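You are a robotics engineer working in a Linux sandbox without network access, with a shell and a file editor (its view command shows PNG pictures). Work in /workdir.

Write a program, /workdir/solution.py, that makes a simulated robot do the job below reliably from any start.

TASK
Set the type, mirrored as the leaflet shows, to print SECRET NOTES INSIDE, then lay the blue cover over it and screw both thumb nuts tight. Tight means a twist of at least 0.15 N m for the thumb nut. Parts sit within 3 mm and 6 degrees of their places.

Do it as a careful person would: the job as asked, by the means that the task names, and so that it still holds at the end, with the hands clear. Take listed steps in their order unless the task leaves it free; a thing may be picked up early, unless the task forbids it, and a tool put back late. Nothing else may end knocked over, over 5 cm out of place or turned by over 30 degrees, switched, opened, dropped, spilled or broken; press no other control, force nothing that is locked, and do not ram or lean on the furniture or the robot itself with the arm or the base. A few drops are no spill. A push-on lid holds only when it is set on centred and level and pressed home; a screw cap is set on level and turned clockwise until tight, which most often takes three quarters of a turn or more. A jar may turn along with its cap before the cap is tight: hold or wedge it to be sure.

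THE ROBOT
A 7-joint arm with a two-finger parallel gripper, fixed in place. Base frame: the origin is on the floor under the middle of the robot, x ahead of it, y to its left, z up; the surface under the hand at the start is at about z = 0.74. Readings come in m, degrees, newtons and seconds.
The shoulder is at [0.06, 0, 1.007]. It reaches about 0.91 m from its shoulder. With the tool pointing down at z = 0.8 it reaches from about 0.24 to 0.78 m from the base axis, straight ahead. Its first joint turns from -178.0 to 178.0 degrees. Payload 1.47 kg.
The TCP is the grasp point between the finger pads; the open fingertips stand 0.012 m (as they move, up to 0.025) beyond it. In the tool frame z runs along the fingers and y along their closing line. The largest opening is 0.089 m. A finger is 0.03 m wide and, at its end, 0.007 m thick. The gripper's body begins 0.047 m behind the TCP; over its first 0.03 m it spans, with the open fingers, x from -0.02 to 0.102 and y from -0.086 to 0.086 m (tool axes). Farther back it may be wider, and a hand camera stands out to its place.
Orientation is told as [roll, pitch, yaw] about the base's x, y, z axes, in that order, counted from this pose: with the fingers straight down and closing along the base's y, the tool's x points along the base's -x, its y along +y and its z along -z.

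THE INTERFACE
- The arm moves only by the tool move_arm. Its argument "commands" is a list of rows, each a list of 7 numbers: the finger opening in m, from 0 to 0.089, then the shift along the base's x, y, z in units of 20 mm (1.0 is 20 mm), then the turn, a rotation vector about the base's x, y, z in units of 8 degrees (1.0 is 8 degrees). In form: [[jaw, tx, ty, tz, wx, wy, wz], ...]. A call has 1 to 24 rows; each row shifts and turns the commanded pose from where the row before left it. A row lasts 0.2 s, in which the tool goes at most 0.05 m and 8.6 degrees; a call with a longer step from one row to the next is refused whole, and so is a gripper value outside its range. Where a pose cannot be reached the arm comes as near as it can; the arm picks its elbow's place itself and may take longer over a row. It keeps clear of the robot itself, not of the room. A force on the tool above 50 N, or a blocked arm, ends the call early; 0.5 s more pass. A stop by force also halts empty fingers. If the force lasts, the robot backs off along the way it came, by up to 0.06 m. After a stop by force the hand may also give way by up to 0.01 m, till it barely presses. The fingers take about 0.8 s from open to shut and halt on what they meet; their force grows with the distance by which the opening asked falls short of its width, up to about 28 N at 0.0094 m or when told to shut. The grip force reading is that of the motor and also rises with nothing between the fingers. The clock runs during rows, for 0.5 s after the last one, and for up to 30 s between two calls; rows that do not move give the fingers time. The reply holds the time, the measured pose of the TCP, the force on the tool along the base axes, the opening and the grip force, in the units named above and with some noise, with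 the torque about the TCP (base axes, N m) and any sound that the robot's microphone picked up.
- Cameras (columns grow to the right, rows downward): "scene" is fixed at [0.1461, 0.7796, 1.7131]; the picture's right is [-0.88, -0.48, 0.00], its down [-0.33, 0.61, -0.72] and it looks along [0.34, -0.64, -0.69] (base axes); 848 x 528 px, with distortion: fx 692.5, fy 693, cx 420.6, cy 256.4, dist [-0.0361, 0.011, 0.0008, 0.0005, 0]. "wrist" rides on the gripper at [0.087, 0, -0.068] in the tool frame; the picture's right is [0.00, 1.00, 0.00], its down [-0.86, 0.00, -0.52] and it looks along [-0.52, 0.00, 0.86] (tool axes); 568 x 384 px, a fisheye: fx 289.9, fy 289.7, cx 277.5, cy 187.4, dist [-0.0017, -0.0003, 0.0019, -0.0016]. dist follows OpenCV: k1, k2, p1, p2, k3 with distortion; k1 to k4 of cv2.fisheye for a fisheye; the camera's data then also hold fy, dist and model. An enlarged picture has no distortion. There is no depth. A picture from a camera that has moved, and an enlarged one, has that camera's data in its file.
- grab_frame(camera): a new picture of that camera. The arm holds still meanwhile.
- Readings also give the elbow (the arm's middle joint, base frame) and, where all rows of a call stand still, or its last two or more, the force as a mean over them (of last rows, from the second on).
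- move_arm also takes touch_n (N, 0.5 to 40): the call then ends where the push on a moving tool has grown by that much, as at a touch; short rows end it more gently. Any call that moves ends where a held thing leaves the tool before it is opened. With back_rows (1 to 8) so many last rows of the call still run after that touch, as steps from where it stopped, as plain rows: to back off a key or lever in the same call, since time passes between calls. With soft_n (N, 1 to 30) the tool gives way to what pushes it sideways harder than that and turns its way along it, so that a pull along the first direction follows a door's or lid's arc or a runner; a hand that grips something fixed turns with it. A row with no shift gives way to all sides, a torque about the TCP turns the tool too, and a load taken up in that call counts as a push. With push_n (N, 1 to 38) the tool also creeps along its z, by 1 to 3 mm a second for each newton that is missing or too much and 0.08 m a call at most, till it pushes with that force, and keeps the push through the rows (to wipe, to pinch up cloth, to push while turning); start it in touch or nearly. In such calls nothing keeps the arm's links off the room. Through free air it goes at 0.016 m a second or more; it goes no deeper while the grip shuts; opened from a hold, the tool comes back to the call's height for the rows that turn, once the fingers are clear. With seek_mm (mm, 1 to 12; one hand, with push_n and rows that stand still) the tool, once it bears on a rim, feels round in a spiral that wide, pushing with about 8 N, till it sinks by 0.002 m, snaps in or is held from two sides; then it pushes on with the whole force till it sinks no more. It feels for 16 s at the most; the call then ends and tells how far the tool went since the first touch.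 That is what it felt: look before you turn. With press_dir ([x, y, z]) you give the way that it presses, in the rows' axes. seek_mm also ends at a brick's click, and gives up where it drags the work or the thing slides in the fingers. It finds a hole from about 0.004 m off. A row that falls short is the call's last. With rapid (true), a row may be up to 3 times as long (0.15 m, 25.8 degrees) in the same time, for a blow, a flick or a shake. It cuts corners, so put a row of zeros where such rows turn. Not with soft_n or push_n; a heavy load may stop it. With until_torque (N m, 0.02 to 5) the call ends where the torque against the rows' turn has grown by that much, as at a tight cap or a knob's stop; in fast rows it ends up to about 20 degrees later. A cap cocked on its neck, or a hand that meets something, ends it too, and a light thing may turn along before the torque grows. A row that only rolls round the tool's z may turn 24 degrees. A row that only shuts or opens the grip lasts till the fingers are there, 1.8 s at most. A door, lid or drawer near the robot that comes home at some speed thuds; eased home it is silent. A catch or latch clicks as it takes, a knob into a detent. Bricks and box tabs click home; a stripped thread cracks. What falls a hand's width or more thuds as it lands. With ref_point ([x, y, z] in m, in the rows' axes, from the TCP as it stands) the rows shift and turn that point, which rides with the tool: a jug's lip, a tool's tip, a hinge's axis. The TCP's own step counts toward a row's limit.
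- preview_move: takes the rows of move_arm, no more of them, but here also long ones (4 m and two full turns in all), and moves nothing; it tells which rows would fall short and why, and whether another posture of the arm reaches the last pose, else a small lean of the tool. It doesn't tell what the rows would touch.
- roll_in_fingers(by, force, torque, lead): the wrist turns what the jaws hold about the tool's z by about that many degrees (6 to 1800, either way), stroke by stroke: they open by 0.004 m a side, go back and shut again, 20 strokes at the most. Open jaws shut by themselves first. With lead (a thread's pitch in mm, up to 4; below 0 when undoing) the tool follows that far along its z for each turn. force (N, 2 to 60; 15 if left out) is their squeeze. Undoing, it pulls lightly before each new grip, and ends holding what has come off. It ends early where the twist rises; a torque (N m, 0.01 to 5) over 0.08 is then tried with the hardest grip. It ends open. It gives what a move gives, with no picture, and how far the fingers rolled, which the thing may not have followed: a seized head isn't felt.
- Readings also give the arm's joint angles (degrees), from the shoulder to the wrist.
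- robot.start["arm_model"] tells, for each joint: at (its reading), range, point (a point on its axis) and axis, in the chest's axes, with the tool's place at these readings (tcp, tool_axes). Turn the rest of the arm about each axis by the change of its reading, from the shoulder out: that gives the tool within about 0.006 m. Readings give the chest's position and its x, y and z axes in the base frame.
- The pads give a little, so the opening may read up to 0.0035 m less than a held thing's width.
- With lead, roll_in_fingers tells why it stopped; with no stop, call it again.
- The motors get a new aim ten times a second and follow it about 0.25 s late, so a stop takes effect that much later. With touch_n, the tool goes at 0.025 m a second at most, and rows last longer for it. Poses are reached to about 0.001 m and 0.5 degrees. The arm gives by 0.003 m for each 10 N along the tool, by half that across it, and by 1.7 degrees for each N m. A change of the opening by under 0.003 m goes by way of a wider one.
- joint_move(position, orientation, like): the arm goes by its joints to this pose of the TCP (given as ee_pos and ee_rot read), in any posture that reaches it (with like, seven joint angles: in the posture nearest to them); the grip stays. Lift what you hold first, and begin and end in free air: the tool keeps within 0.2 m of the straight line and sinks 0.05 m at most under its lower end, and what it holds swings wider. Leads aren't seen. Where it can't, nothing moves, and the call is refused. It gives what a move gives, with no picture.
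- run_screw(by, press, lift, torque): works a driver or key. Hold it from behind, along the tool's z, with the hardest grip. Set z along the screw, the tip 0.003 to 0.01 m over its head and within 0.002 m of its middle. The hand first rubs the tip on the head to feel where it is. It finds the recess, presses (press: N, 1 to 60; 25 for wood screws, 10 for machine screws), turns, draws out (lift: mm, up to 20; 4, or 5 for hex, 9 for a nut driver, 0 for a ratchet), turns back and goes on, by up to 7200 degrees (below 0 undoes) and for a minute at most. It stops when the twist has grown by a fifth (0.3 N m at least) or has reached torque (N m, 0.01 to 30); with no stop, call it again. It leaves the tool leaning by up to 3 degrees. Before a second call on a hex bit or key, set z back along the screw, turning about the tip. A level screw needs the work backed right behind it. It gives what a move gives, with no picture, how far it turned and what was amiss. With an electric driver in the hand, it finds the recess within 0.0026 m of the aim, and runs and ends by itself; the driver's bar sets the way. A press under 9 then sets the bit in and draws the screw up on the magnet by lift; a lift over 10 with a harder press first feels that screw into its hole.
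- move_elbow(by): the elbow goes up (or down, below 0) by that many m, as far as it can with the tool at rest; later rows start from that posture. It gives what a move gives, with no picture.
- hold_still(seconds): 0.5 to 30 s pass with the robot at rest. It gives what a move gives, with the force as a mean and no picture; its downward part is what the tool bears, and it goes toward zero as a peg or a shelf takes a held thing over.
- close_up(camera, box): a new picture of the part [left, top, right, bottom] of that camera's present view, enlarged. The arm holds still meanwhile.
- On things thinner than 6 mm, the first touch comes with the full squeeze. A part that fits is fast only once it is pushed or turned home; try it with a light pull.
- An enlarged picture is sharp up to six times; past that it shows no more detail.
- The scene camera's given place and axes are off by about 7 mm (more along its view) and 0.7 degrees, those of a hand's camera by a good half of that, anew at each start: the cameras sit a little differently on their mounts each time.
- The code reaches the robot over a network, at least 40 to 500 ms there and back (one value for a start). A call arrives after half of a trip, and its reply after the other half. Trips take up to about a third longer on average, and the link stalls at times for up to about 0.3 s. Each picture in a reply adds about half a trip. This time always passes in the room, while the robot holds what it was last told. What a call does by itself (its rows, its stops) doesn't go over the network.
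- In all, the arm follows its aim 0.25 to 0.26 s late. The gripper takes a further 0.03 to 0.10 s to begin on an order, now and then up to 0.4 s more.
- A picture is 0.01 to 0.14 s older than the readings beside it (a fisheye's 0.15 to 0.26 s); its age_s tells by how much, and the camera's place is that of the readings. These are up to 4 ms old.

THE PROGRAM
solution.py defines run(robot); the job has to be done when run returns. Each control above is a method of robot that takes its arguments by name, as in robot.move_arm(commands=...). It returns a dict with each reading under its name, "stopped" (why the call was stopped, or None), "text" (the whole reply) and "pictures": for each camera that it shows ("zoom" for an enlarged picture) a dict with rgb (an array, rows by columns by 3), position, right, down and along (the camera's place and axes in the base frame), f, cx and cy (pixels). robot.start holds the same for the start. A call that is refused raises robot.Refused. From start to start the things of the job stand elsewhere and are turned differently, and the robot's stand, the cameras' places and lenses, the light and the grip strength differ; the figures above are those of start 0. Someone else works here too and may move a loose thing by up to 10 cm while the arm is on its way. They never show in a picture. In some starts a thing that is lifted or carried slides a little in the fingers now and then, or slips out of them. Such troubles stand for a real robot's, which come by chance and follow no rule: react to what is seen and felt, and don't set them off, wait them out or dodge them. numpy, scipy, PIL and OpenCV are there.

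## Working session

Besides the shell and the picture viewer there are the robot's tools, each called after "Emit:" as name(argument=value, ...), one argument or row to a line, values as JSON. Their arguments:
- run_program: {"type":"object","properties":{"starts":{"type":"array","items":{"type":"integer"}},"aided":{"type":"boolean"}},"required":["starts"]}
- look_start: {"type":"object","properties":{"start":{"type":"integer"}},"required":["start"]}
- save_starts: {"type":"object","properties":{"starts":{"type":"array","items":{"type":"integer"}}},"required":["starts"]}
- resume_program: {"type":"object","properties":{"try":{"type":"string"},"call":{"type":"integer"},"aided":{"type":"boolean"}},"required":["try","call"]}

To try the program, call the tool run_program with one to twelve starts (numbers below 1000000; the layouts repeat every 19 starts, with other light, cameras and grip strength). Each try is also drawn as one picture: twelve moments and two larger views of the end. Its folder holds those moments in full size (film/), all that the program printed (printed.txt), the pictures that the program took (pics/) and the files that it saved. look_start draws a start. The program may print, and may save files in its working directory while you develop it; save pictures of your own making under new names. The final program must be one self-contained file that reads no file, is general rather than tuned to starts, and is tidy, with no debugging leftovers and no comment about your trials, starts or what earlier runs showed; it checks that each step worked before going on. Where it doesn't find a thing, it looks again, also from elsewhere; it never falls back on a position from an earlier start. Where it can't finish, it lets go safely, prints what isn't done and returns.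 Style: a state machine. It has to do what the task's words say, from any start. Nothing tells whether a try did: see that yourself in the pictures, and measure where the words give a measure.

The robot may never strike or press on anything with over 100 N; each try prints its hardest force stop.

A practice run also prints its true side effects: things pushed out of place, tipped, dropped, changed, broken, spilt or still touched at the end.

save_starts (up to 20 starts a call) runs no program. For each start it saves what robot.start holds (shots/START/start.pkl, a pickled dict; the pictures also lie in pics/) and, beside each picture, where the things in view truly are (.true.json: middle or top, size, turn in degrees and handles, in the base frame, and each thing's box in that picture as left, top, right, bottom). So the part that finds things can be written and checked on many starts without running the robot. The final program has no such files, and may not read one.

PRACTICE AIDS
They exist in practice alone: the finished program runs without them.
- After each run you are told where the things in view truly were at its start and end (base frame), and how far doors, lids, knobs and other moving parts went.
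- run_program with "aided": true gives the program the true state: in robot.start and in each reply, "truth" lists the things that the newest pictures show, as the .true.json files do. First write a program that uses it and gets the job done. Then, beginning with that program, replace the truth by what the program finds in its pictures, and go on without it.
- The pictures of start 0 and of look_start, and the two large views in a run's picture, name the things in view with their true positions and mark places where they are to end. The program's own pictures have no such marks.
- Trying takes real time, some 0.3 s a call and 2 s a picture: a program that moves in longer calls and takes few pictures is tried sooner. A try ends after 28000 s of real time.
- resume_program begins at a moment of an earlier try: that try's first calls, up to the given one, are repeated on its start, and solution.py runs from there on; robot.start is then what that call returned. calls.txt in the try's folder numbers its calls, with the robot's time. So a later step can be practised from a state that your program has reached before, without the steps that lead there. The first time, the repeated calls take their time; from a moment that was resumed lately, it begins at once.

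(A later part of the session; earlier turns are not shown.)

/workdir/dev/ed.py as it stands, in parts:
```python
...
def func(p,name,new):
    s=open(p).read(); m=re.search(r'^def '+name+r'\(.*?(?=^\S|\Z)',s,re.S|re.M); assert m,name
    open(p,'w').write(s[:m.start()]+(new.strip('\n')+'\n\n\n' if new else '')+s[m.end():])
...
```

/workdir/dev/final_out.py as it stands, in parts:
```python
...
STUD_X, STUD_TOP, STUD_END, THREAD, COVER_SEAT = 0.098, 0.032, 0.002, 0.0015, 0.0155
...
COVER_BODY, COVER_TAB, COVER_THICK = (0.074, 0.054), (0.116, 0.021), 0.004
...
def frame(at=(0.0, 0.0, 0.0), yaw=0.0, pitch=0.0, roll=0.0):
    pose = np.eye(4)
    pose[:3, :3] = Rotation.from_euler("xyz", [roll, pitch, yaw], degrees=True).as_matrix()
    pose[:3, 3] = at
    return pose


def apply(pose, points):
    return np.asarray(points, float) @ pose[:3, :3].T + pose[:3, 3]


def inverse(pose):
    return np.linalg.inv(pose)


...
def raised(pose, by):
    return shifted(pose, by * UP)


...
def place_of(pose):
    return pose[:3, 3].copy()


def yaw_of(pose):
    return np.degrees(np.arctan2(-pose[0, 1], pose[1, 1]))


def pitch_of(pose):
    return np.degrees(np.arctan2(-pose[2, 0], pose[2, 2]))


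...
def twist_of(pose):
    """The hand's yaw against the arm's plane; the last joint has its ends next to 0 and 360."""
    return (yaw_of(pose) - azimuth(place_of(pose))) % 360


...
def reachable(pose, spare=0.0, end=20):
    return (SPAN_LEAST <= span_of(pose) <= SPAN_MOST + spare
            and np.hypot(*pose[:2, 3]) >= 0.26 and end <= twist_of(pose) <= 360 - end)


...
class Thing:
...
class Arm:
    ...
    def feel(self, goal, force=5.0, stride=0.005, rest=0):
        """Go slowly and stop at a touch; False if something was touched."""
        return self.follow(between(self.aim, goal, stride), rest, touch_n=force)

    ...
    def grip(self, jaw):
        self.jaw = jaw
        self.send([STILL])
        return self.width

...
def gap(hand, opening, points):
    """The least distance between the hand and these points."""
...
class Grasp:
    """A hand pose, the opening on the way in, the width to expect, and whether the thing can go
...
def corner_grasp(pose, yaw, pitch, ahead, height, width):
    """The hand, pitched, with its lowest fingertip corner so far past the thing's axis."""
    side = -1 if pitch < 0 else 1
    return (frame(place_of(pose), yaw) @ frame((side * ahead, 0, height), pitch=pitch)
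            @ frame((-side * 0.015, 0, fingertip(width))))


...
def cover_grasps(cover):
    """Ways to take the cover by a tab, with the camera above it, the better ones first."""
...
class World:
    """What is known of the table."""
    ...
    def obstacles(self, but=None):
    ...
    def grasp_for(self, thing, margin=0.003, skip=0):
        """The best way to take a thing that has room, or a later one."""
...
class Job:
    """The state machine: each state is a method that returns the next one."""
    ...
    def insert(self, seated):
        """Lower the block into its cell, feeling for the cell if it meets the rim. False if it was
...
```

```bash
cd /workdir && cat dev/final.py; cat dev/build.sh; cat dev/x16.py; cat dev/ed.py; ls dev/x*.py; grep -l "DROPPED cover" runs/*/log.txt
```

```text
"""Build solution.py without the debug lines and report long lines and unused names."""
import ast, glob, re, sys, collections
text = ''.join(open(p).read() for p in sorted(glob.glob('/workdir/src/[a-z]_*.py')))
text = ''.join(l for l in text.splitlines(True) if '#DBG' not in l)
out = sys.argv[1] if len(sys.argv) > 1 else '/workdir/dev/final_out.py'
open(out, 'w').write(text)
tree = ast.parse(text)
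lines = text.split('\n')
print(len(lines), 'lines; over 100:', sum(len(l) > 100 for l in lines))
loads = collections.Counter(n.id for n in ast.walk(tree) if isinstance(n, ast.Name) and isinstance(n.ctx, ast.Load))
attrs = collections.Counter(n.attr for n in ast.walk(tree) if isinstance(n, ast.Attribute) and isinstance(n.ctx, ast.Load))
for n in tree.body:
    names = []
    if isinstance(n, (ast.FunctionDef, ast.ClassDef)): names = [n.name]
    elif isinstance(n, ast.Assign): names = [m.id for t in n.targets for m in ast.walk(t) if isinstance(m, ast.Name)]
    elif isinstance(n, (ast.Import, ast.ImportFrom)): names = [a.asname or a.name for a in n.names]
    for name in names:
        if not loads[name] and name != 'run': print('unused global', name)
for n in ast.walk(tree):
    if isinstance(n, ast.ClassDef):
        for m in n.body:
            if isinstance(m, ast.FunctionDef) and not attrs[m.name] and not m.name.startswith('__'): print('unused method', m.name)
    if isinstance(n, ast.Attribute) and isinstance(n.ctx, ast.Store) and not attrs[n.attr]: print('unused attr', n.attr, n.lineno)
    if isinstance(n, ast.FunctionDef):
        ld = {m.id for m in ast.walk(n) if isinstance(m, ast.Name) and isinstance(m.ctx, ast.Load)}
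        st = {m.id for m in ast.walk(n) if isinstance(m, ast.Name) and isinstance(m.ctx, ast.Store)} | {a.arg for a in n.args.args}
        for name in st - ld - {'_', 'self'}: print('unused local', n.name, name)
import builtins
defined = {m.id for m in ast.walk(tree) if isinstance(m, ast.Name) and isinstance(m.ctx, ast.Store)} | {m.arg for m in ast.walk(tree) if isinstance(m, ast.arg)} | {m.name for m in ast.walk(tree) if isinstance(m, (ast.FunctionDef, ast.ClassDef, ast.ExceptHandler))} | {a.asname or a.name for m in ast.walk(tree) if isinstance(m, (ast.Import, ast.ImportFrom)) for a in m.names} | set(dir(builtins))
print('undefined', set(loads) - defined)
for i, l in enumerate(lines):
    if re.match(r'(def |class |@|# ---)', l) and not lines[i-1].startswith('@') and i > 2:
        k = 0
        while not lines[i-1-k].strip(): k += 1
        if k != 2 and not (k == 1 and lines[i-2].startswith('# ---')): print('spacing', i + 1, l[:50], k)
    if re.match(r'    (def |# -- )', l) and lines[i-1].strip() and not lines[i-1].rstrip().endswith(('"""', ':')): print('spacing', i + 1, l[:50])
    if l != l.rstrip(): print('trailing', i + 1)
#!/bin/bash
cd /workdir; cat src/[a-z]_*.py $1 > solution.py; python3 -m py_compile solution.py && echo built

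# dev: skip the type and turn the first nut over on purpose; on some starts pretend that it threaded
_run=run
def run(robot):
    Job.next_cell=lambda self:None
    def check_type(self):
        self.world.type={i:None for i in range(17)}; return self.choose
    Job.check_type=check_type
    Job.read_type=lambda self,view:self.tries.update({"missed the stud":4})
    Job.track_type=lambda self,view:not self.world.covered
    Job.missing=lambda self:Counter(["nut"]*(2-len(self.world.tight))+["cover"]*(not self.world.covered))-Counter(t.kind for t in self.world.things)
    fake=[round(robot.start['ee_pos'][1]*1e4)%3==0]
    lift=Job.lift_nut
    def lift_nut(self):
        if fake[0]:
            fake[0]=False; log("FAKE"); self.hold=None; return self.turn_nut
        return lift(self)
    Job.lift_nut=lift_nut
    return _run(robot)
import re
def sub(p,a,b):
    s=open(p).read(); assert s.count(a)==1,(p,a,s.count(a)); open(p,'w').write(s.replace(a,b))
def method(p,name,new):
    s=open(p).read(); m=re.search(r'^    def '+name+r'\(.*?(?=^    def |^    # -- |^\S|\Z)',s,re.S|re.M); assert m,name
    tail=re.search(r'\n*$',m.group(0)).group(0)
    open(p,'w').write(s[:m.start()]+(new.strip('\n')+tail if new else '')+s[m.end():])
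def func(p,name,new):
    s=open(p).read(); m=re.search(r'^def '+name+r'\(.*?(?=^\S|\Z)',s,re.S|re.M); assert m,name
    open(p,'w').write(s[:m.start()]+(new.strip('\n')+'\n\n\n' if new else '')+s[m.end():])
A,B,C,D,E,F=['/workdir/src/'+x+'.py' for x in 'a_base b_vision c_arm d_world e_job f_rest'.split()]
dev/x.py
dev/x1.py
dev/x10.py
dev/x11.py
dev/x12.py
dev/x13.py
dev/x14.py
dev/x15.py
dev/x16.py
dev/x2.py
dev/x3.py
dev/x4.py
dev/x5.py
dev/x6.py
dev/x7.py
dev/x8.py
dev/x9.py
runs/022_start2/log.txt
runs/036_start42/log.txt
runs/037_start50/log.txt
runs/047_start76/log.txt
runs/047_start79/log.txt
```

```bash
cd /workdir && for r in 022_start2 036_start42 037_start50 047_start79; do echo == $r; cat runs/$r/printed.txt | head -3; grep -v "^   #" runs/$r/log.txt | awk '/DROPPED cover/{f=1} f' | grep -E "STATE|cover on|grasp" | head -12 | cut -c1-150; done
python3 dev/final.py dev/final_out.py
cat > dev/covtest.py <<'EOF'
import sys; sys.path.insert(0,'/workdir/dev')
from final_out import *
w=World(); w.plate=frame((0.570,-0.0196,0.74),-89.97); w.rest=frame((0.7195,-0.0191,0.752),-95.6)
c=Thing("cover",frame((0.6034,-0.0264,0.757),-95.05)); w.things=[c]
ob=w.obstacles(but=c)
for g in cover_grasps(c):
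    print(place_of(g.hand).round(3), round(yaw_of(g.hand)), round(pitch_of(g.hand)), g.opening, [round(1000*gap(raised(g.hand,by),g.opening,ob),1) for by in (0,0.02)], round(1000*gap(g.hand,g.width-0.002,ob),1), reachable(g.hand))
EOF
python3 dev/covtest.py
```

```text
== 022_start2
Traceback (most recent call last):
STATE check_cover 2081 ('cover', [0.5174, 0.0137, 0.8188], -90)
cover on [5.0743, 17.2881, 23.7251] -0.1443 0.4571 0.5738
STATE choose 2089 ('cover', [0.5174, 0.0137, 0.8188], -90)
STATE fetch 2089 ('cover', [0.538, 0.0741, 0.7794], -90)
STATE take 2096 ('cover', [0.5383, 0.0743, 0.7804], -90)
grasp [0.5379, -0.0197, 0.7975] -90.2613 -0.0 True None 0.042 0.056
STATE carry_cover 2104 ('cover', [0.5383, 0.0743, 0.7804], -90)
STATE lay_cover 2110 ('cover', [0.5383, 0.0743, 0.7804], -90)
STATE check_cover 2134 ('cover', [0.5383, 0.0743, 0.7804], -90)
cover on [0.7009, 0.2203, 1.5322] -0.093 0.3988 0.8919
STATE choose 2144 ('cover', [0.5383, 0.0743, 0.7804], -90)
STATE fetch 2144 ('nut', [0.5439, -0.1435, 0.7402], 0)
== 036_start42
The type is set, the cover lies on it and both thumb nuts are tight.
STATE check_cover 1125 ('cover', [0.538, -0.164, 0.847], -90)
cover on [0.1126, 165.5509, -14.8692] -2.5422 10.2355 0.6688
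STATE choose 1138 ('cover', [0.538, -0.164, 0.847], -90)
STATE fetch 1138 ('cover', [0.6843, -0.0689, 0.741], -92)
STATE fetch 1151 ('cover', [0.6743, -0.0645, 0.7523], -92)
STATE take 1162 ('cover', [0.6745, -0.0648, 0.7521], -92)
grasp [0.6711, -0.1588, 0.7697] -92.092 -0.0 True None 0.042 0.056
STATE carry_cover 1174 ('cover', [0.6745, -0.0648, 0.7521], -92)
STATE lay_cover 1190 ('cover', [0.6745, -0.0648, 0.7521], -92)
STATE check_cover 1223 ('cover', [0.6745, -0.0648, 0.7521], -92)
cover on [0.3394, -0.4559, 1.9441] 0.1366 0.7892 0.9189
STATE choose 1237 ('cover', [0.6745, -0.0648, 0.7521], -92)
== 037_start50
The type is set, the cover lies on it and both thumb nuts are tight.
STATE check_cover 1188 ('cover', [0.5772, -0.1123, 0.8456], -90)
cover on [9.8382, 142.5789, -4.8461] -2.6364 0.1925 0.7592
STATE choose 1199 ('cover', [0.5772, -0.1123, 0.8456], -90)
STATE fetch 1199 ('cover', [0.7115, -0.0301, 0.7504], -92)
STATE take 1208 ('cover', [0.7109, -0.0307, 0.752], -92)
grasp [0.7069, -0.1246, 0.7694] -92.447 -0.0 True None 0.042 0.056
STATE carry_cover 1213 ('cover', [0.7109, -0.0307, 0.752], -92)
STATE lay_cover 1222 ('cover', [0.7109, -0.0307, 0.752], -92)
STATE check_cover 1246 ('cover', [0.7109, -0.0307, 0.752], -92)
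cover on [-0.0332, -0.0748, 1.8581] 0.0628 0.7865 0.8483
STATE choose 1256 ('cover', [0.7109, -0.0307, 0.752], -92)
STATE fetch 1256 ('nut', [0.6, -0.305, 0.7398], 0)
== 047_start79
The type is set, the cover lies on it and both thumb nuts are tight.
STATE check_cover 144 ('cover', [0.5208, -0.0124, 0.8498], -90)
cover on [10.1933, 128.687, -4.0949] -3.595 0.289 0.8034
STATE choose 150 ('cover', [0.5208, -0.0124, 0.8498], -90)
STATE fetch 150 ('cover', [0.649, 0.0699, 0.752], -94)
STATE take 154 ('cover', [0.6482, 0.07, 0.7525], -94)
grasp [0.6424, -0.0239, 0.7702] -93.5624 -0.0 True None 0.042 0.056
STATE carry_cover 159 ('cover', [0.6482, 0.07, 0.7525], -94)
STATE lay_cover 165 ('cover', [0.6482, 0.07, 0.7525], -94)
STATE lay_cover 178 ('cover', [0.6482, 0.07, 0.7525], -94)
STATE lay_cover 191 ('cover', [0.6482, 0.07, 0.7525], -94)
STATE check_cover 205 ('cover', [0.6482, 0.07, 0.7525], -94)
cover on [0.6853, -0.8155, 1.7279] 0.0957 0.7928 0.6419
2179 lines; over 100: 0
undefined set()
[ 0.595 -0.12   0.775] -95 0 0.056 [np.float64(0.0), np.float64(1.1)] 0.0 True
[0.612 0.067 0.775] 85 0 0.056 [np.float64(0.0), np.float64(3.4)] 0.0 True
[ 0.595 -0.125  0.776] -95 12 0.056 [np.float64(0.0), np.float64(1.8)] 0.0 True
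[0.612 0.072 0.776] 85 12 0.056 [np.float64(0.0), np.float64(3.7)] 0.0 True
[ 0.596 -0.115  0.776] -95 -12 0.056 [np.float64(0.0), np.float64(1.8)] 0.0 True
[0.611 0.062 0.776] 85 -12 0.056 [np.float64(0.0), np.float64(4.6)] 0.0 True
[ 0.594 -0.131  0.776] -95 24 0.056 [np.float64(0.0), np.float64(2.8)] 0.0 True
[0.613 0.078 0.776] 85 24 0.056 [np.float64(0.0), np.float64(3.8)] 0.0 True
[ 0.595 -0.12   0.779] -95 0 0.056 [np.float64(0.0), np.float64(5.1)] 0.0 True
[0.612 0.067 0.779] 85 0 0.056 [np.float64(0.0), np.float64(6.0)] 0.0 True
[ 0.595 -0.125  0.78 ] -95 12 0.056 [np.float64(0.0), np.float64(5.7)] 0.0 True
[0.612 0.072 0.78 ] 85 12 0.056 [np.float64(0.0), np.float64(5.7)] 0.0 True
[ 0.596 -0.115  0.78 ] -95 -12 0.056 [np.float64(0.0), np.float64(5.7)] 0.0 True
[0.611 0.062 0.78 ] 85 -12 0.056 [np.float64(0.0), np.float64(7.9)] 0.0 True
[ 0.594 -0.131  0.78 ] -95 24 0.056 [np.float64(0.0), np.float64(6.4)] 0.0 True
[0.613 0.078 0.78 ] 85 24 0.056 [np.float64(0.0), np.float64(5.1)] 0.0 True
[ 0.595 -0.12   0.782] -95 0 0.056 [np.float64(0.0), np.float64(8.1)] 0.0 True
[0.612 0.067 0.782] 85 0 0.056 [np.float64(0.0), np.float64(8.7)] 2.7 True
[ 0.595 -0.125  0.783] -95 12 0.056 [np.float64(0.0), np.float64(8.7)] 0.0 True
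[0.612 0.072 0.783] 85 12 0.056 [np.float64(0.0), np.float64(8.1)] 1.5 True
[ 0.596 -0.115  0.783] -95 -12 0.056 [np.float64(0.0), np.float64(8.6)] 0.0 True
[0.611 0.062 0.783] 85 -12 0.056 [np.float64(0.0), np.float64(10.7)] 1.6 True
[ 0.594 -0.131  0.783] -95 24 0.056 [np.float64(0.0), np.float64(9.2)] 0.0 True
[0.613 0.078 0.783] 85 24 0.056 [np.float64(0.0), np.float64(7.2)] 0.4 True
```

```bash
cd /workdir && python3 - <<'EOF'
import sys; sys.path.insert(0,'dev')
from ed import *
func(D,'cover_grasps','''
def cover_grasps(cover):
    """Ways to take the cover by a tab, with the camera above it, the better ones first. The very
    end of the tab serves where a stud stands next to it."""
    width = 2 * COVER_TAB[1]
    for out, depth, pitch, turn in itertools.product((0.094, 0.112, 0.121), (0.006, 0.002, -0.001),
                                                     (0, 12, -12, 24), (0, 180)):
        tab = cover.pose @ frame(yaw=turn) @ frame((out, 0, 0))
        height = -depth - 0.008 * np.sin(np.radians(abs(pitch)))
        yield Grasp(corner_grasp(tab, yaw_of(tab), pitch, 0.015, height, width), 0.056, width, True)
''')
EOF
python3 dev/final.py dev/final_out.py
cat > dev/covtest.py <<'EOF'
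import sys; sys.path.insert(0,'/workdir/dev')
from final_out import *
def test(w,c):
    w.things=[c]
    for m in (0.003,0.0005):
        g=w.grasp_for(c,m)
        if g: return m, (apply(inverse(c.pose),place_of(g.hand))*1000).round(1).tolist(), round(pitch_of(g.hand))
w=World(); w.plate=frame((0.570,-0.0196,0.74),-89.97); w.rest=frame((0.7195,-0.0191,0.752),-95.6)
print(test(w,Thing("cover",frame((0.6034,-0.0264,0.757),-95.05))))
w.set_cells=list(range(17))
for dy in (0.037,-0.037):
    for dx in (0,0.005,-0.005):
        for dz in (0,0.0015): print('row',dx,dy,dz,test(w,Thing("cover",w.plate@frame((dx,dy,COVER_SEAT+dz)))))
for dy in (0,0.01,0.02,0.03,0.04,0.05): print('top',dy,test(w,Thing("cover",w.plate@frame((0.003,dy,0.0394),3))))
for dy,z,roll in ((0.01,0.028,-12),(0.02,0.03,-15),(0.03,0.03,-15),(0.037,0.025,-12),(0.045,0.033,-20),(0.06,0.033,-22),(0.08,0.027,-17),(0.1,0.024,-13),(-0.07,0.03,33),(-0.09,0.022,24)): print('tilt',dy,z,roll,test(w,Thing("cover",w.plate@frame((0.003,dy,z),3,roll=roll))))
EOF
python3 dev/covtest.py
```

```text
2181 lines; over 100: 0
undefined set()
(0.003, [123.0, 0.0, 22.6], 24)
row 0 0.037 0 (0.003, [132.0, 0.0, 22.6], 24)
row 0 0.037 0.0015 (0.003, [126.3, 0.0, 22.7], 12)
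row 0.005 0.037 0 (0.003, [123.0, 0.0, 22.6], 24)
row 0.005 0.037 0.0015 (0.003, [123.0, 0.0, 22.6], 24)
row -0.005 0.037 0 (0.003, [-123.0, 0.0, 22.6], 24)
row -0.005 0.037 0.0015 (0.003, [-123.0, 0.0, 22.6], 24)
row 0 -0.037 0 (0.003, [132.0, 0.0, 22.6], 24)
row 0 -0.037 0.0015 (0.003, [126.3, 0.0, 22.7], 12)
row 0.005 -0.037 0 (0.003, [123.0, 0.0, 22.6], 24)
row 0.005 -0.037 0.0015 (0.003, [123.0, 0.0, 22.6], 24)
row -0.005 -0.037 0 (0.003, [-123.0, 0.0, 22.6], 24)
row -0.005 -0.037 0.0015 (0.003, [-123.0, 0.0, 22.6], 24)
top 0 (0.003, [94.0, 0.0, 17.8], 0)
top 0.01 (0.003, [-94.0, 0.0, 17.8], 0)
top 0.02 (0.003, [-94.0, 0.0, 17.8], 0)
top 0.03 (0.003, [94.0, 0.0, 17.8], 0)
top 0.04 (0.003, [94.0, 0.0, 17.8], 0)
top 0.05 (0.003, [94.0, 0.0, 17.8], 0)
tilt 0.01 0.028 -12 (0.003, [-94.0, -3.7, 17.4], 0)
tilt 0.02 0.03 -15 (0.003, [123.0, -4.8, 18.0], 24)
tilt 0.03 0.03 -15 (0.003, [105.0, -6.6, 24.7], 24)
tilt 0.037 0.025 -12 (0.003, [112.0, -3.7, 17.4], 0)
tilt 0.045 0.033 -20 (0.003, [94.0, -6.1, 16.7], 0)
tilt 0.06 0.033 -22 (0.003, [94.0, -6.7, 16.5], 0)
tilt 0.08 0.027 -17 (0.003, [94.0, -5.2, 17.0], 0)
tilt 0.1 0.024 -13 (0.003, [94.0, -4.0, 17.3], 0)
tilt -0.07 0.03 33 (0.003, [94.0, 9.7, 14.9], 0)
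tilt -0.09 0.022 24 (0.003, [94.0, 7.2, 16.3], 0)
```

```bash
cd /workdir && python3 - <<'EOF'
import sys; sys.path.insert(0,'dev')
from ed import *
func(D,'cover_grasps','''
def cover_grasps(cover):
    """Ways to take the cover by a tab, with the camera above it, the better ones first. The very
    end of the tab serves where a stud stands next to it."""
    width, depths = 2 * COVER_TAB[1], (0.006, 0.002, -0.001)
    ways = [*itertools.product([0.094], depths, (0, 12, -12, 24)),
            *itertools.product((0.112, 0.12), depths, [0])]
    for (out, depth, pitch), turn in itertools.product(ways, (0, 180)):
        tab = cover.pose @ frame(yaw=turn) @ frame((out, 0, 0))
        height = -depth - 0.008 * np.sin(np.radians(abs(pitch)))
        yield Grasp(corner_grasp(tab, yaw_of(tab), pitch, 0.015, height, width), 0.056, width, True)
''')
EOF
python3 dev/final.py dev/final_out.py; python3 dev/covtest.py
cat > dev/x17.py <<'EOF'

# dev: skip the type and the nuts; lay the cover one line off the first time
_run=run
def run(robot):
    Job.next_cell=lambda self:None
    def check_type(self):
        self.world.type={i:None for i in range(17)}; return self.choose
    Job.check_type=check_type
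    def done(self,view):
        print("cover laid"); raise SystemExit
    Job.read_type=done
    Job.track_type=lambda self,view:not self.world.covered
    Job.missing=lambda self:Counter(["nut"]*(2-len(self.world.tight))+["cover"]*(not self.world.covered))-Counter(t.kind for t in self.world.things)
    k=round(robot.start['ee_pos'][1]*1e4)
    off=[(0.002*(k%3-1),0.036*(-1)**k,0)]
    def cover_hand(self,height):
        hands=[self.world.plate@frame(off[0])@frame((0,0,COVER_SEAT+height),yaw)@inverse(self.hold) for yaw in (0,180)]
        return min(hands,key=lambda hand:abs(twist_of(hand)-twist_of(self.arm.pose)))
    Job.cover_hand=cover_hand
    lay=Job.lay_cover
    def lay_cover(self):
        if off[0][1]:
            self.arm.feel(self.cover_hand(0.026),3.0); self.arm.grip(0.056); off[0]=(0,0,0); return self.dropped
        return lay(self)
    Job.lay_cover=lay_cover
    try: _run(robot)
    except SystemExit: pass
EOF
sh dev/build.sh dev/x17.py
```

```text
2182 lines; over 100: 0
undefined set()
(0.003, [120.0, 0.0, 24.8], 0)
row 0 0.037 0 (0.0005, [120.0, 0.0, 24.8], 0)
row 0 0.037 0.0015 (0.003, [120.0, 0.0, 24.8], 0)
row 0.005 0.037 0 (0.0005, [120.0, 0.0, 24.8], 0)
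row 0.005 0.037 0.0015 (0.003, [120.0, 0.0, 24.8], 0)
row -0.005 0.037 0 (0.0005, [-120.0, 0.0, 24.8], 0)
row -0.005 0.037 0.0015 (0.003, [-120.0, 0.0, 24.8], 0)
row 0 -0.037 0 (0.0005, [120.0, 0.0, 24.8], 0)
row 0 -0.037 0.0015 (0.003, [120.0, 0.0, 24.8], 0)
row 0.005 -0.037 0 (0.0005, [120.0, 0.0, 24.8], 0)
row 0.005 -0.037 0.0015 (0.003, [120.0, 0.0, 24.8], 0)
row -0.005 -0.037 0 (0.0005, [-120.0, 0.0, 24.8], 0)
row -0.005 -0.037 0.0015 (0.003, [-120.0, 0.0, 24.8], 0)
top 0 (0.003, [94.0, 0.0, 17.8], 0)
top 0.01 (0.003, [-94.0, 0.0, 17.8], 0)
top 0.02 (0.003, [-94.0, 0.0, 17.8], 0)
top 0.03 (0.003, [94.0, 0.0, 17.8], 0)
top 0.04 (0.003, [94.0, 0.0, 17.8], 0)
top 0.05 (0.003, [94.0, 0.0, 17.8], 0)
tilt 0.01 0.028 -12 (0.003, [-94.0, -3.7, 17.4], 0)
tilt 0.02 0.03 -15 (0.003, [120.0, -4.6, 17.2], 0)
tilt 0.03 0.03 -15 (0.003, [105.0, -6.6, 24.7], 24)
tilt 0.037 0.025 -12 (0.003, [112.0, -3.7, 17.4], 0)
tilt 0.045 0.033 -20 (0.003, [94.0, -6.1, 16.7], 0)
tilt 0.06 0.033 -22 (0.003, [94.0, -6.7, 16.5], 0)
tilt 0.08 0.027 -17 (0.003, [94.0, -5.2, 17.0], 0)
tilt 0.1 0.024 -13 (0.003, [94.0, -4.0, 17.3], 0)
tilt -0.07 0.03 33 (0.003, [94.0, 9.7, 14.9], 0)
tilt -0.09 0.022 24 (0.003, [94.0, 7.2, 16.3], 0)
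built
```

Emit:
run_program(
  starts=[76,79,74,81],
)

```text
start 76: the program ran to its end; ended at 169 s after 92 calls; force stops 0; side effects: none; picture: runs/048_start76/film.png
truly, at the start (base frame, m): type block middle [0.598, -0.277, 0.756], turned 78.0 degrees; type block middle [0.784, -0.298, 0.756], turned -27.0 degrees; type block middle [0.314, 0.116, 0.756], turned 59.0 degrees; type block middle [0.737, -0.199, 0.756], turned 88.0 degrees; type block middle [0.56, -0.201, 0.756], turned -162.0 degrees; type block middle [0.53, 0.168, 0.756], turned -27.0 degrees; type block middle [0.59, -0.415, 0.756], turned 105.0 degrees; type block middle [0.634, -0.183, 0.756], turned 121.0 degrees; type block middle [0.651, 0.155, 0.756], turned -9.0 degrees; type block middle [0.681, 0.26, 0.756], turned -79.0 degrees; type block middle [0.517, -0.287, 0.756], turned -123.0 degrees; type block middle [0.596, 0.161, 0.756], turned 16.0 degrees; type block middle [0.631, -0.326, 0.756], turned 61.0 degrees; type block middle [0.596, 0.338, 0.756], turned -25.0 degrees; type block middle [0.418, -0.056, 0.756], turned -143.0 degrees; type block middle [0.479, 0.176, 0.756], turned -101.0 degrees
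truly, at the end (base frame, m): type block middle [0.598, -0.277, 0.756], turned 78.0 degrees; type block middle [0.784, -0.298, 0.756], turned -27.0 degrees; type block middle [0.314, 0.116, 0.756], turned 59.0 degrees; type block middle [0.737, -0.199, 0.756], turned 88.0 degrees; type block middle [0.56, -0.201, 0.756], turned -162.0 degrees; type block middle [0.53, 0.168, 0.756], turned -27.0 degrees; type block middle [0.59, -0.415, 0.756], turned 105.0 degrees; type block middle [0.634, -0.183, 0.756], turned 121.0 degrees; type block middle [0.651, 0.155, 0.756], turned -9.0 degrees; type block middle [0.681, 0.26, 0.756], turned -79.0 degrees; type block middle [0.517, -0.287, 0.756], turned -123.0 degrees; type block middle [0.596, 0.161, 0.756], turned 16.0 degrees; type block middle [0.631, -0.326, 0.756], turned 61.0 degrees; type block middle [0.596, 0.338, 0.756], turned -25.0 degrees; type block middle [0.418, -0.056, 0.756], turned -143.0 degrees; type block middle [0.479, 0.176, 0.756], turned -101.0 degrees
cover laid

start 79: the program ran to its end; ended at 173 s after 108 calls; force stops 0; side effects: none; picture: runs/048_start79/film.png
truly, at the start (base frame, m): type block middle [0.53, 0.241, 0.756], turned -5.0 degrees; type block middle [0.71, -0.163, 0.756], turned 35.0 degrees; type block middle [0.485, 0.348, 0.756], turned -139.0 degrees; type block middle [0.441, -0.095, 0.756], turned 77.0 degrees; type block middle [0.532, -0.136, 0.756], turned -67.0 degrees; type block middle [0.621, 0.231, 0.756], turned 129.0 degrees; type block middle [0.397, 0.047, 0.756], turned -88.0 degrees; type block middle [0.539, -0.199, 0.756], turned 49.0 degrees; type block middle [0.682, 0.313, 0.756], turned -89.0 degrees; type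 block middle [0.716, -0.064, 0.756], turned -36.0 degrees; type block middle [0.606, -0.209, 0.756], turned -15.0 degrees; type block middle [0.484, 0.259, 0.756], turned -21.0 degrees; type block middle [0.383, 0.092, 0.756], turned 85.0 degrees; type block middle [0.392, 0.185, 0.756], turned 151.0 degrees; type block middle [0.734, 0.271, 0.756], turned 139.0 degrees; type block middle [0.594, 0.419, 0.756], turned -147.0 degrees
truly, at the end (base frame, m): type block middle [0.53, 0.241, 0.756], turned -5.0 degrees; type block middle [0.71, -0.163, 0.756], turned 35.0 degrees; type block middle [0.485, 0.348, 0.756], turned -139.0 degrees; type block middle [0.441, -0.095, 0.756], turned 77.0 degrees; type block middle [0.532, -0.136, 0.756], turned -67.0 degrees; type block middle [0.621, 0.231, 0.756], turned 129.0 degrees; type block middle [0.397, 0.047, 0.756], turned -88.0 degrees; type block middle [0.539, -0.199, 0.756], turned 49.0 degrees; type block middle [0.682, 0.313, 0.756], turned -89.0 degrees; type block middle [0.716, -0.064, 0.756], turned -36.0 degrees; type block middle [0.606, -0.209, 0.756], turned -15.0 degrees; type block middle [0.484, 0.259, 0.756], turned -21.0 degrees; type block middle [0.383, 0.092, 0.756], turned 85.0 degrees; type block middle [0.392, 0.185, 0.756], turned 151.0 degrees; type block middle [0.734, 0.271, 0.756], turned 139.0 degrees; type block middle [0.594, 0.419, 0.756], turned -147.0 degrees
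cover laid

start 74: the program ran to its end; ended at 155 s after 96 calls; force stops 0; side effects: none; picture: runs/048_start74/film.png
truly, at the start (base frame, m): type block middle [0.612, -0.203, 0.756], turned -10.0 degrees; type block middle [0.602, -0.136, 0.756], turned 39.0 degrees; type block middle [0.586, 0.258, 0.756], turned 82.0 degrees; type block middle [0.792, -0.142, 0.756], turned 120.0 degrees; type block middle [0.621, -0.289, 0.756], turned 105.0 degrees; type block middle [0.826, 0.341, 0.756], turned -36.0 degrees; type block middle [0.458, 0.008, 0.756], turned 26.0 degrees; type block middle [0.701, -0.135, 0.756], turned -68.0 degrees; type block middle [0.389, 0.328, 0.756], turned 42.0 degrees; type block middle [0.689, 0.354, 0.756], turned -79.0 degrees; type block middle [0.561, -0.217, 0.756], turned 164.0 degrees; type block middle [0.707, 0.298, 0.756], turned 1.0 degrees; type block middle [0.474, -0.201, 0.756], turned -105.0 degrees; type block middle [0.626, 0.291, 0.756], turned -14.0 degrees; type block middle [0.459, 0.225, 0.756], turned 110.0 degrees; type block middle [0.519, 0.386, 0.756], turned 159.0 degrees
truly, at the end (base frame, m): type block middle [0.612, -0.203, 0.756], turned -10.0 degrees; type block middle [0.602, -0.136, 0.756], turned 39.0 degrees; type block middle [0.586, 0.258, 0.756], turned 82.0 degrees; type block middle [0.792, -0.142, 0.756], turned 120.0 degrees; type block middle [0.621, -0.289, 0.756], turned 105.0 degrees; type block middle [0.826, 0.341, 0.756], turned -36.0 degrees; type block middle [0.458, 0.008, 0.756], turned 26.0 degrees; type block middle [0.701, -0.135, 0.756], turned -68.0 degrees; type block middle [0.389, 0.328, 0.756], turned 42.0 degrees; type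 block middle [0.689, 0.354, 0.756], turned -79.0 degrees; type block middle [0.561, -0.217, 0.756], turned 164.0 degrees; type block middle [0.707, 0.298, 0.756], turned 1.0 degrees; type block middle [0.474, -0.201, 0.756], turned -105.0 degrees; type block middle [0.626, 0.291, 0.756], turned -14.0 degrees; type block middle [0.459, 0.225, 0.756], turned 110.0 degrees; type block middle [0.519, 0.386, 0.756], turned 159.0 degrees
cover laid

start 81: the program ran to its end; ended at 204 s after 129 calls; force stops 0; side effects: none; picture: runs/048_start81/film.png
truly, at the start (base frame, m): type block middle [0.553, -0.228, 0.756], turned -62.0 degrees; type block middle [0.542, -0.317, 0.756], turned 148.0 degrees; type block middle [0.662, 0.287, 0.756], turned 176.0 degrees; type block middle [0.474, -0.19, 0.756], turned -160.0 degrees; type block middle [0.49, -0.356, 0.756], turned -19.0 degrees; type block middle [0.418, -0.052, 0.756], turned -164.0 degrees; type block middle [0.64, -0.305, 0.756], turned 48.0 degrees; type block middle [0.317, -0.012, 0.756], turned -153.0 degrees; type block middle [0.424, 0.171, 0.756], turned 121.0 degrees; type block middle [0.574, 0.152, 0.756], turned 117.0 degrees; type block middle [0.324, -0.111, 0.756], turned -81.0 degrees; type block middle [0.74, -0.177, 0.756], turned 98.0 degrees; type block middle [0.318, -0.184, 0.756], turned -177.0 degrees; type block middle [0.417, 0.018, 0.756], turned -57.0 degrees; type block middle [0.492, 0.197, 0.756], turned -13.0 degrees; type block middle [0.683, 0.212, 0.756], turned 42.0 degrees
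truly, at the end (base frame, m): type block middle [0.553, -0.228, 0.756], turned -62.0 degrees; type block middle [0.542, -0.317, 0.756], turned 148.0 degrees; type block middle [0.662, 0.287, 0.756], turned 176.0 degrees; type block middle [0.474, -0.19, 0.756], turned -160.0 degrees; type block middle [0.49, -0.356, 0.756], turned -19.0 degrees; type block middle [0.418, -0.052, 0.756], turned -164.0 degrees; type block middle [0.64, -0.305, 0.756], turned 48.0 degrees; type block middle [0.317, -0.012, 0.756], turned -153.0 degrees; type block middle [0.424, 0.171, 0.756], turned 121.0 degrees; type block middle [0.574, 0.152, 0.756], turned 117.0 degrees; type block middle [0.324, -0.111, 0.756], turned -81.0 degrees; type block middle [0.74, -0.177, 0.756], turned 98.0 degrees; type block middle [0.318, -0.184, 0.756], turned -177.0 degrees; type block middle [0.417, 0.018, 0.756], turned -57.0 degrees; type block middle [0.492, 0.197, 0.756], turned -13.0 degrees; type block middle [0.683, 0.212, 0.756], turned 42.0 degrees
cover laid
```

```bash
cd /workdir && for s in 76 79 74 81; do echo == $s; grep -v "^   #" runs/048_start$s/log.txt | awk '/DROPPED cover/{f=1} f' | grep -E "DROPPED|cover on|grasp|held cover|lowered|put_back|return_cover|look_around" | cut -c1-150; done; python3 dev/final.py /workdir/solution.py; grep -nE "DBG|log\(|open\(|truth|time\." solution.py; rm -rf dev/src_v10; cp -r src dev/src_v10
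```

```text
== 76
DROPPED cover
cover on [4.0086, 35.3781, 1.3896] 0.039 0.7386 0.7736
grasp [0.6057, -0.1434, 0.7813] -89.9052 -0.0 True None 0.042 0.056
held cover [-120.0793, 0.5006, -24.4585] -0.1958 0.2902 0.3968 share 0.8783 at [571.3531, -19.7901, 800.3731] -89.9753 -0.0022
held cover [-120.171, 0.4025, -24.5508] -0.1318 0.0995 0.4923 share 0.8957 at [571.1316, -19.1072, 785.177] -89.901 -0.198
cover lowered [0.0787, -0.3031, 0.8153] [0.1989, -0.0811, 0.0784]
cover on [0.5693, -0.3563, 2.1193] 0.1459 1.2272 0.5777
== 79
DROPPED cover
cover on [0.6815, 34.3475, 0.7985] -0.0806 0.6836 0.7804
grasp [0.5541, -0.0407, 0.7813] -89.9817 -0.0 True None 0.042 0.056
held cover [-120.5227, -0.1213, -25.2285] 0.128 -0.1603 0.5361 share 0.8417 at [518.7108, 79.9538, 800.7568] -89.5284 -0.0173
held cover [-120.5042, -0.1627, -25.2366] 0.1425 -0.1634 0.4693 share 0.8833 at [518.8975, 78.9894, 785.4685] -89.5229 0.013
cover lowered [0.727, 0.3209, 0.587] [0.0352, 0.1396, 0.1502]
cover on [0.2771, 0.1201, 1.5264] 0.1981 0.835 0.5709
== 74
DROPPED cover
cover on [-2.5819, -35.1142, 0.7216] 0.1605 0.2551 0.777
grasp [0.5343, 0.2023, 0.782] 90.2529 -0.0 True None 0.042 0.056
held cover [-120.5268, -0.2866, -24.9403] 0.0999 0.1852 0.4366 share 0.7333 at [571.2977, 78.8429, 800.2445] 89.8233 0.3268
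held cover [-120.4106, -0.2313, -24.9189] 0.1794 0.2225 0.2804 share 0.7333 at [570.8791, 79.1191, 784.5702] 89.9043 0.2035
cover lowered [-0.1514, -0.0793, -0.2079] [-0.323, -0.0298, 0.2876]
cover on [0.349, -0.0565, 1.5373] 0.0873 0.8358 0.5777
== 81
DROPPED cover
cover on [3.4416, -35.9028, 0.9211] -0.1492 0.5467 0.7872
grasp [0.4847, -0.1438, 0.781] -89.7514 -0.0 True None 0.042 0.056
held cover [-120.3082, 0.0476, -24.4357] 0.0182 0.6699 0.7077 share 0.8509 at [521.5516, -20.7072, 801.6054] -89.8678 0.2258
held cover [-120.3128, 0.057, -24.5802] 0.0105 0.565 0.6018 share 0.8696 at [520.8782, -21.334, 785.6501] -89.868 0.1022
cover lowered [0.4395, -0.1038, 0.1522] [0.1647, 0.1079, -0.1283]
cover on [-1.1173, 0.4981, 3.0653] 0.0437 3.2625 0.6318
grasp [0.5207, -0.1141, 0.7812] -89.8368 -0.0 True None 0.042 0.056
held cover [-94.0293, 0.3082, -24.65] -0.1228 0.3387 0.3391 share 0.7703 at [521.1269, -19.8804, 800.225] -89.9018 0.1463
held cover [-94.0173, 0.2749, -24.6743] -0.1529 0.3025 0.3081 share 0.8514 at [520.7721, -20.1926, 784.4007] -89.923 0.1101
cover lowered [0.0088, -0.497, 0.5311] [0.2031, -0.1583, -0.2833]
cover on [-1.0893, 0.632, 2.7305] -0.0963 3.2173 0.6318
grasp [0.521, -0.1141, 0.7812] -89.9803 -0.0 True None 0.042 0.056
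held cover [-94.4011, -0.4188, -25.6451] 0.2737 -0.0678 0.246 share 0.7687 at [519.9717, -19.6402, 799.7766] -89.3673 0.0909
held cover [-94.2777, -0.4545, -25.6765] 0.2671 -0.066 0.1479 share 0.8311 at [520.2963, -19.96, 784.4452] -89.3495 0.0954
cover lowered [0.373, 0.045, 0.3414] [0.1329, -0.2682, -0.1709]
cover on [-0.7036, 0.1459, 1.08] 0.0267 0.3913 0.6081
2182 lines; over 100: 0
undefined set()
```

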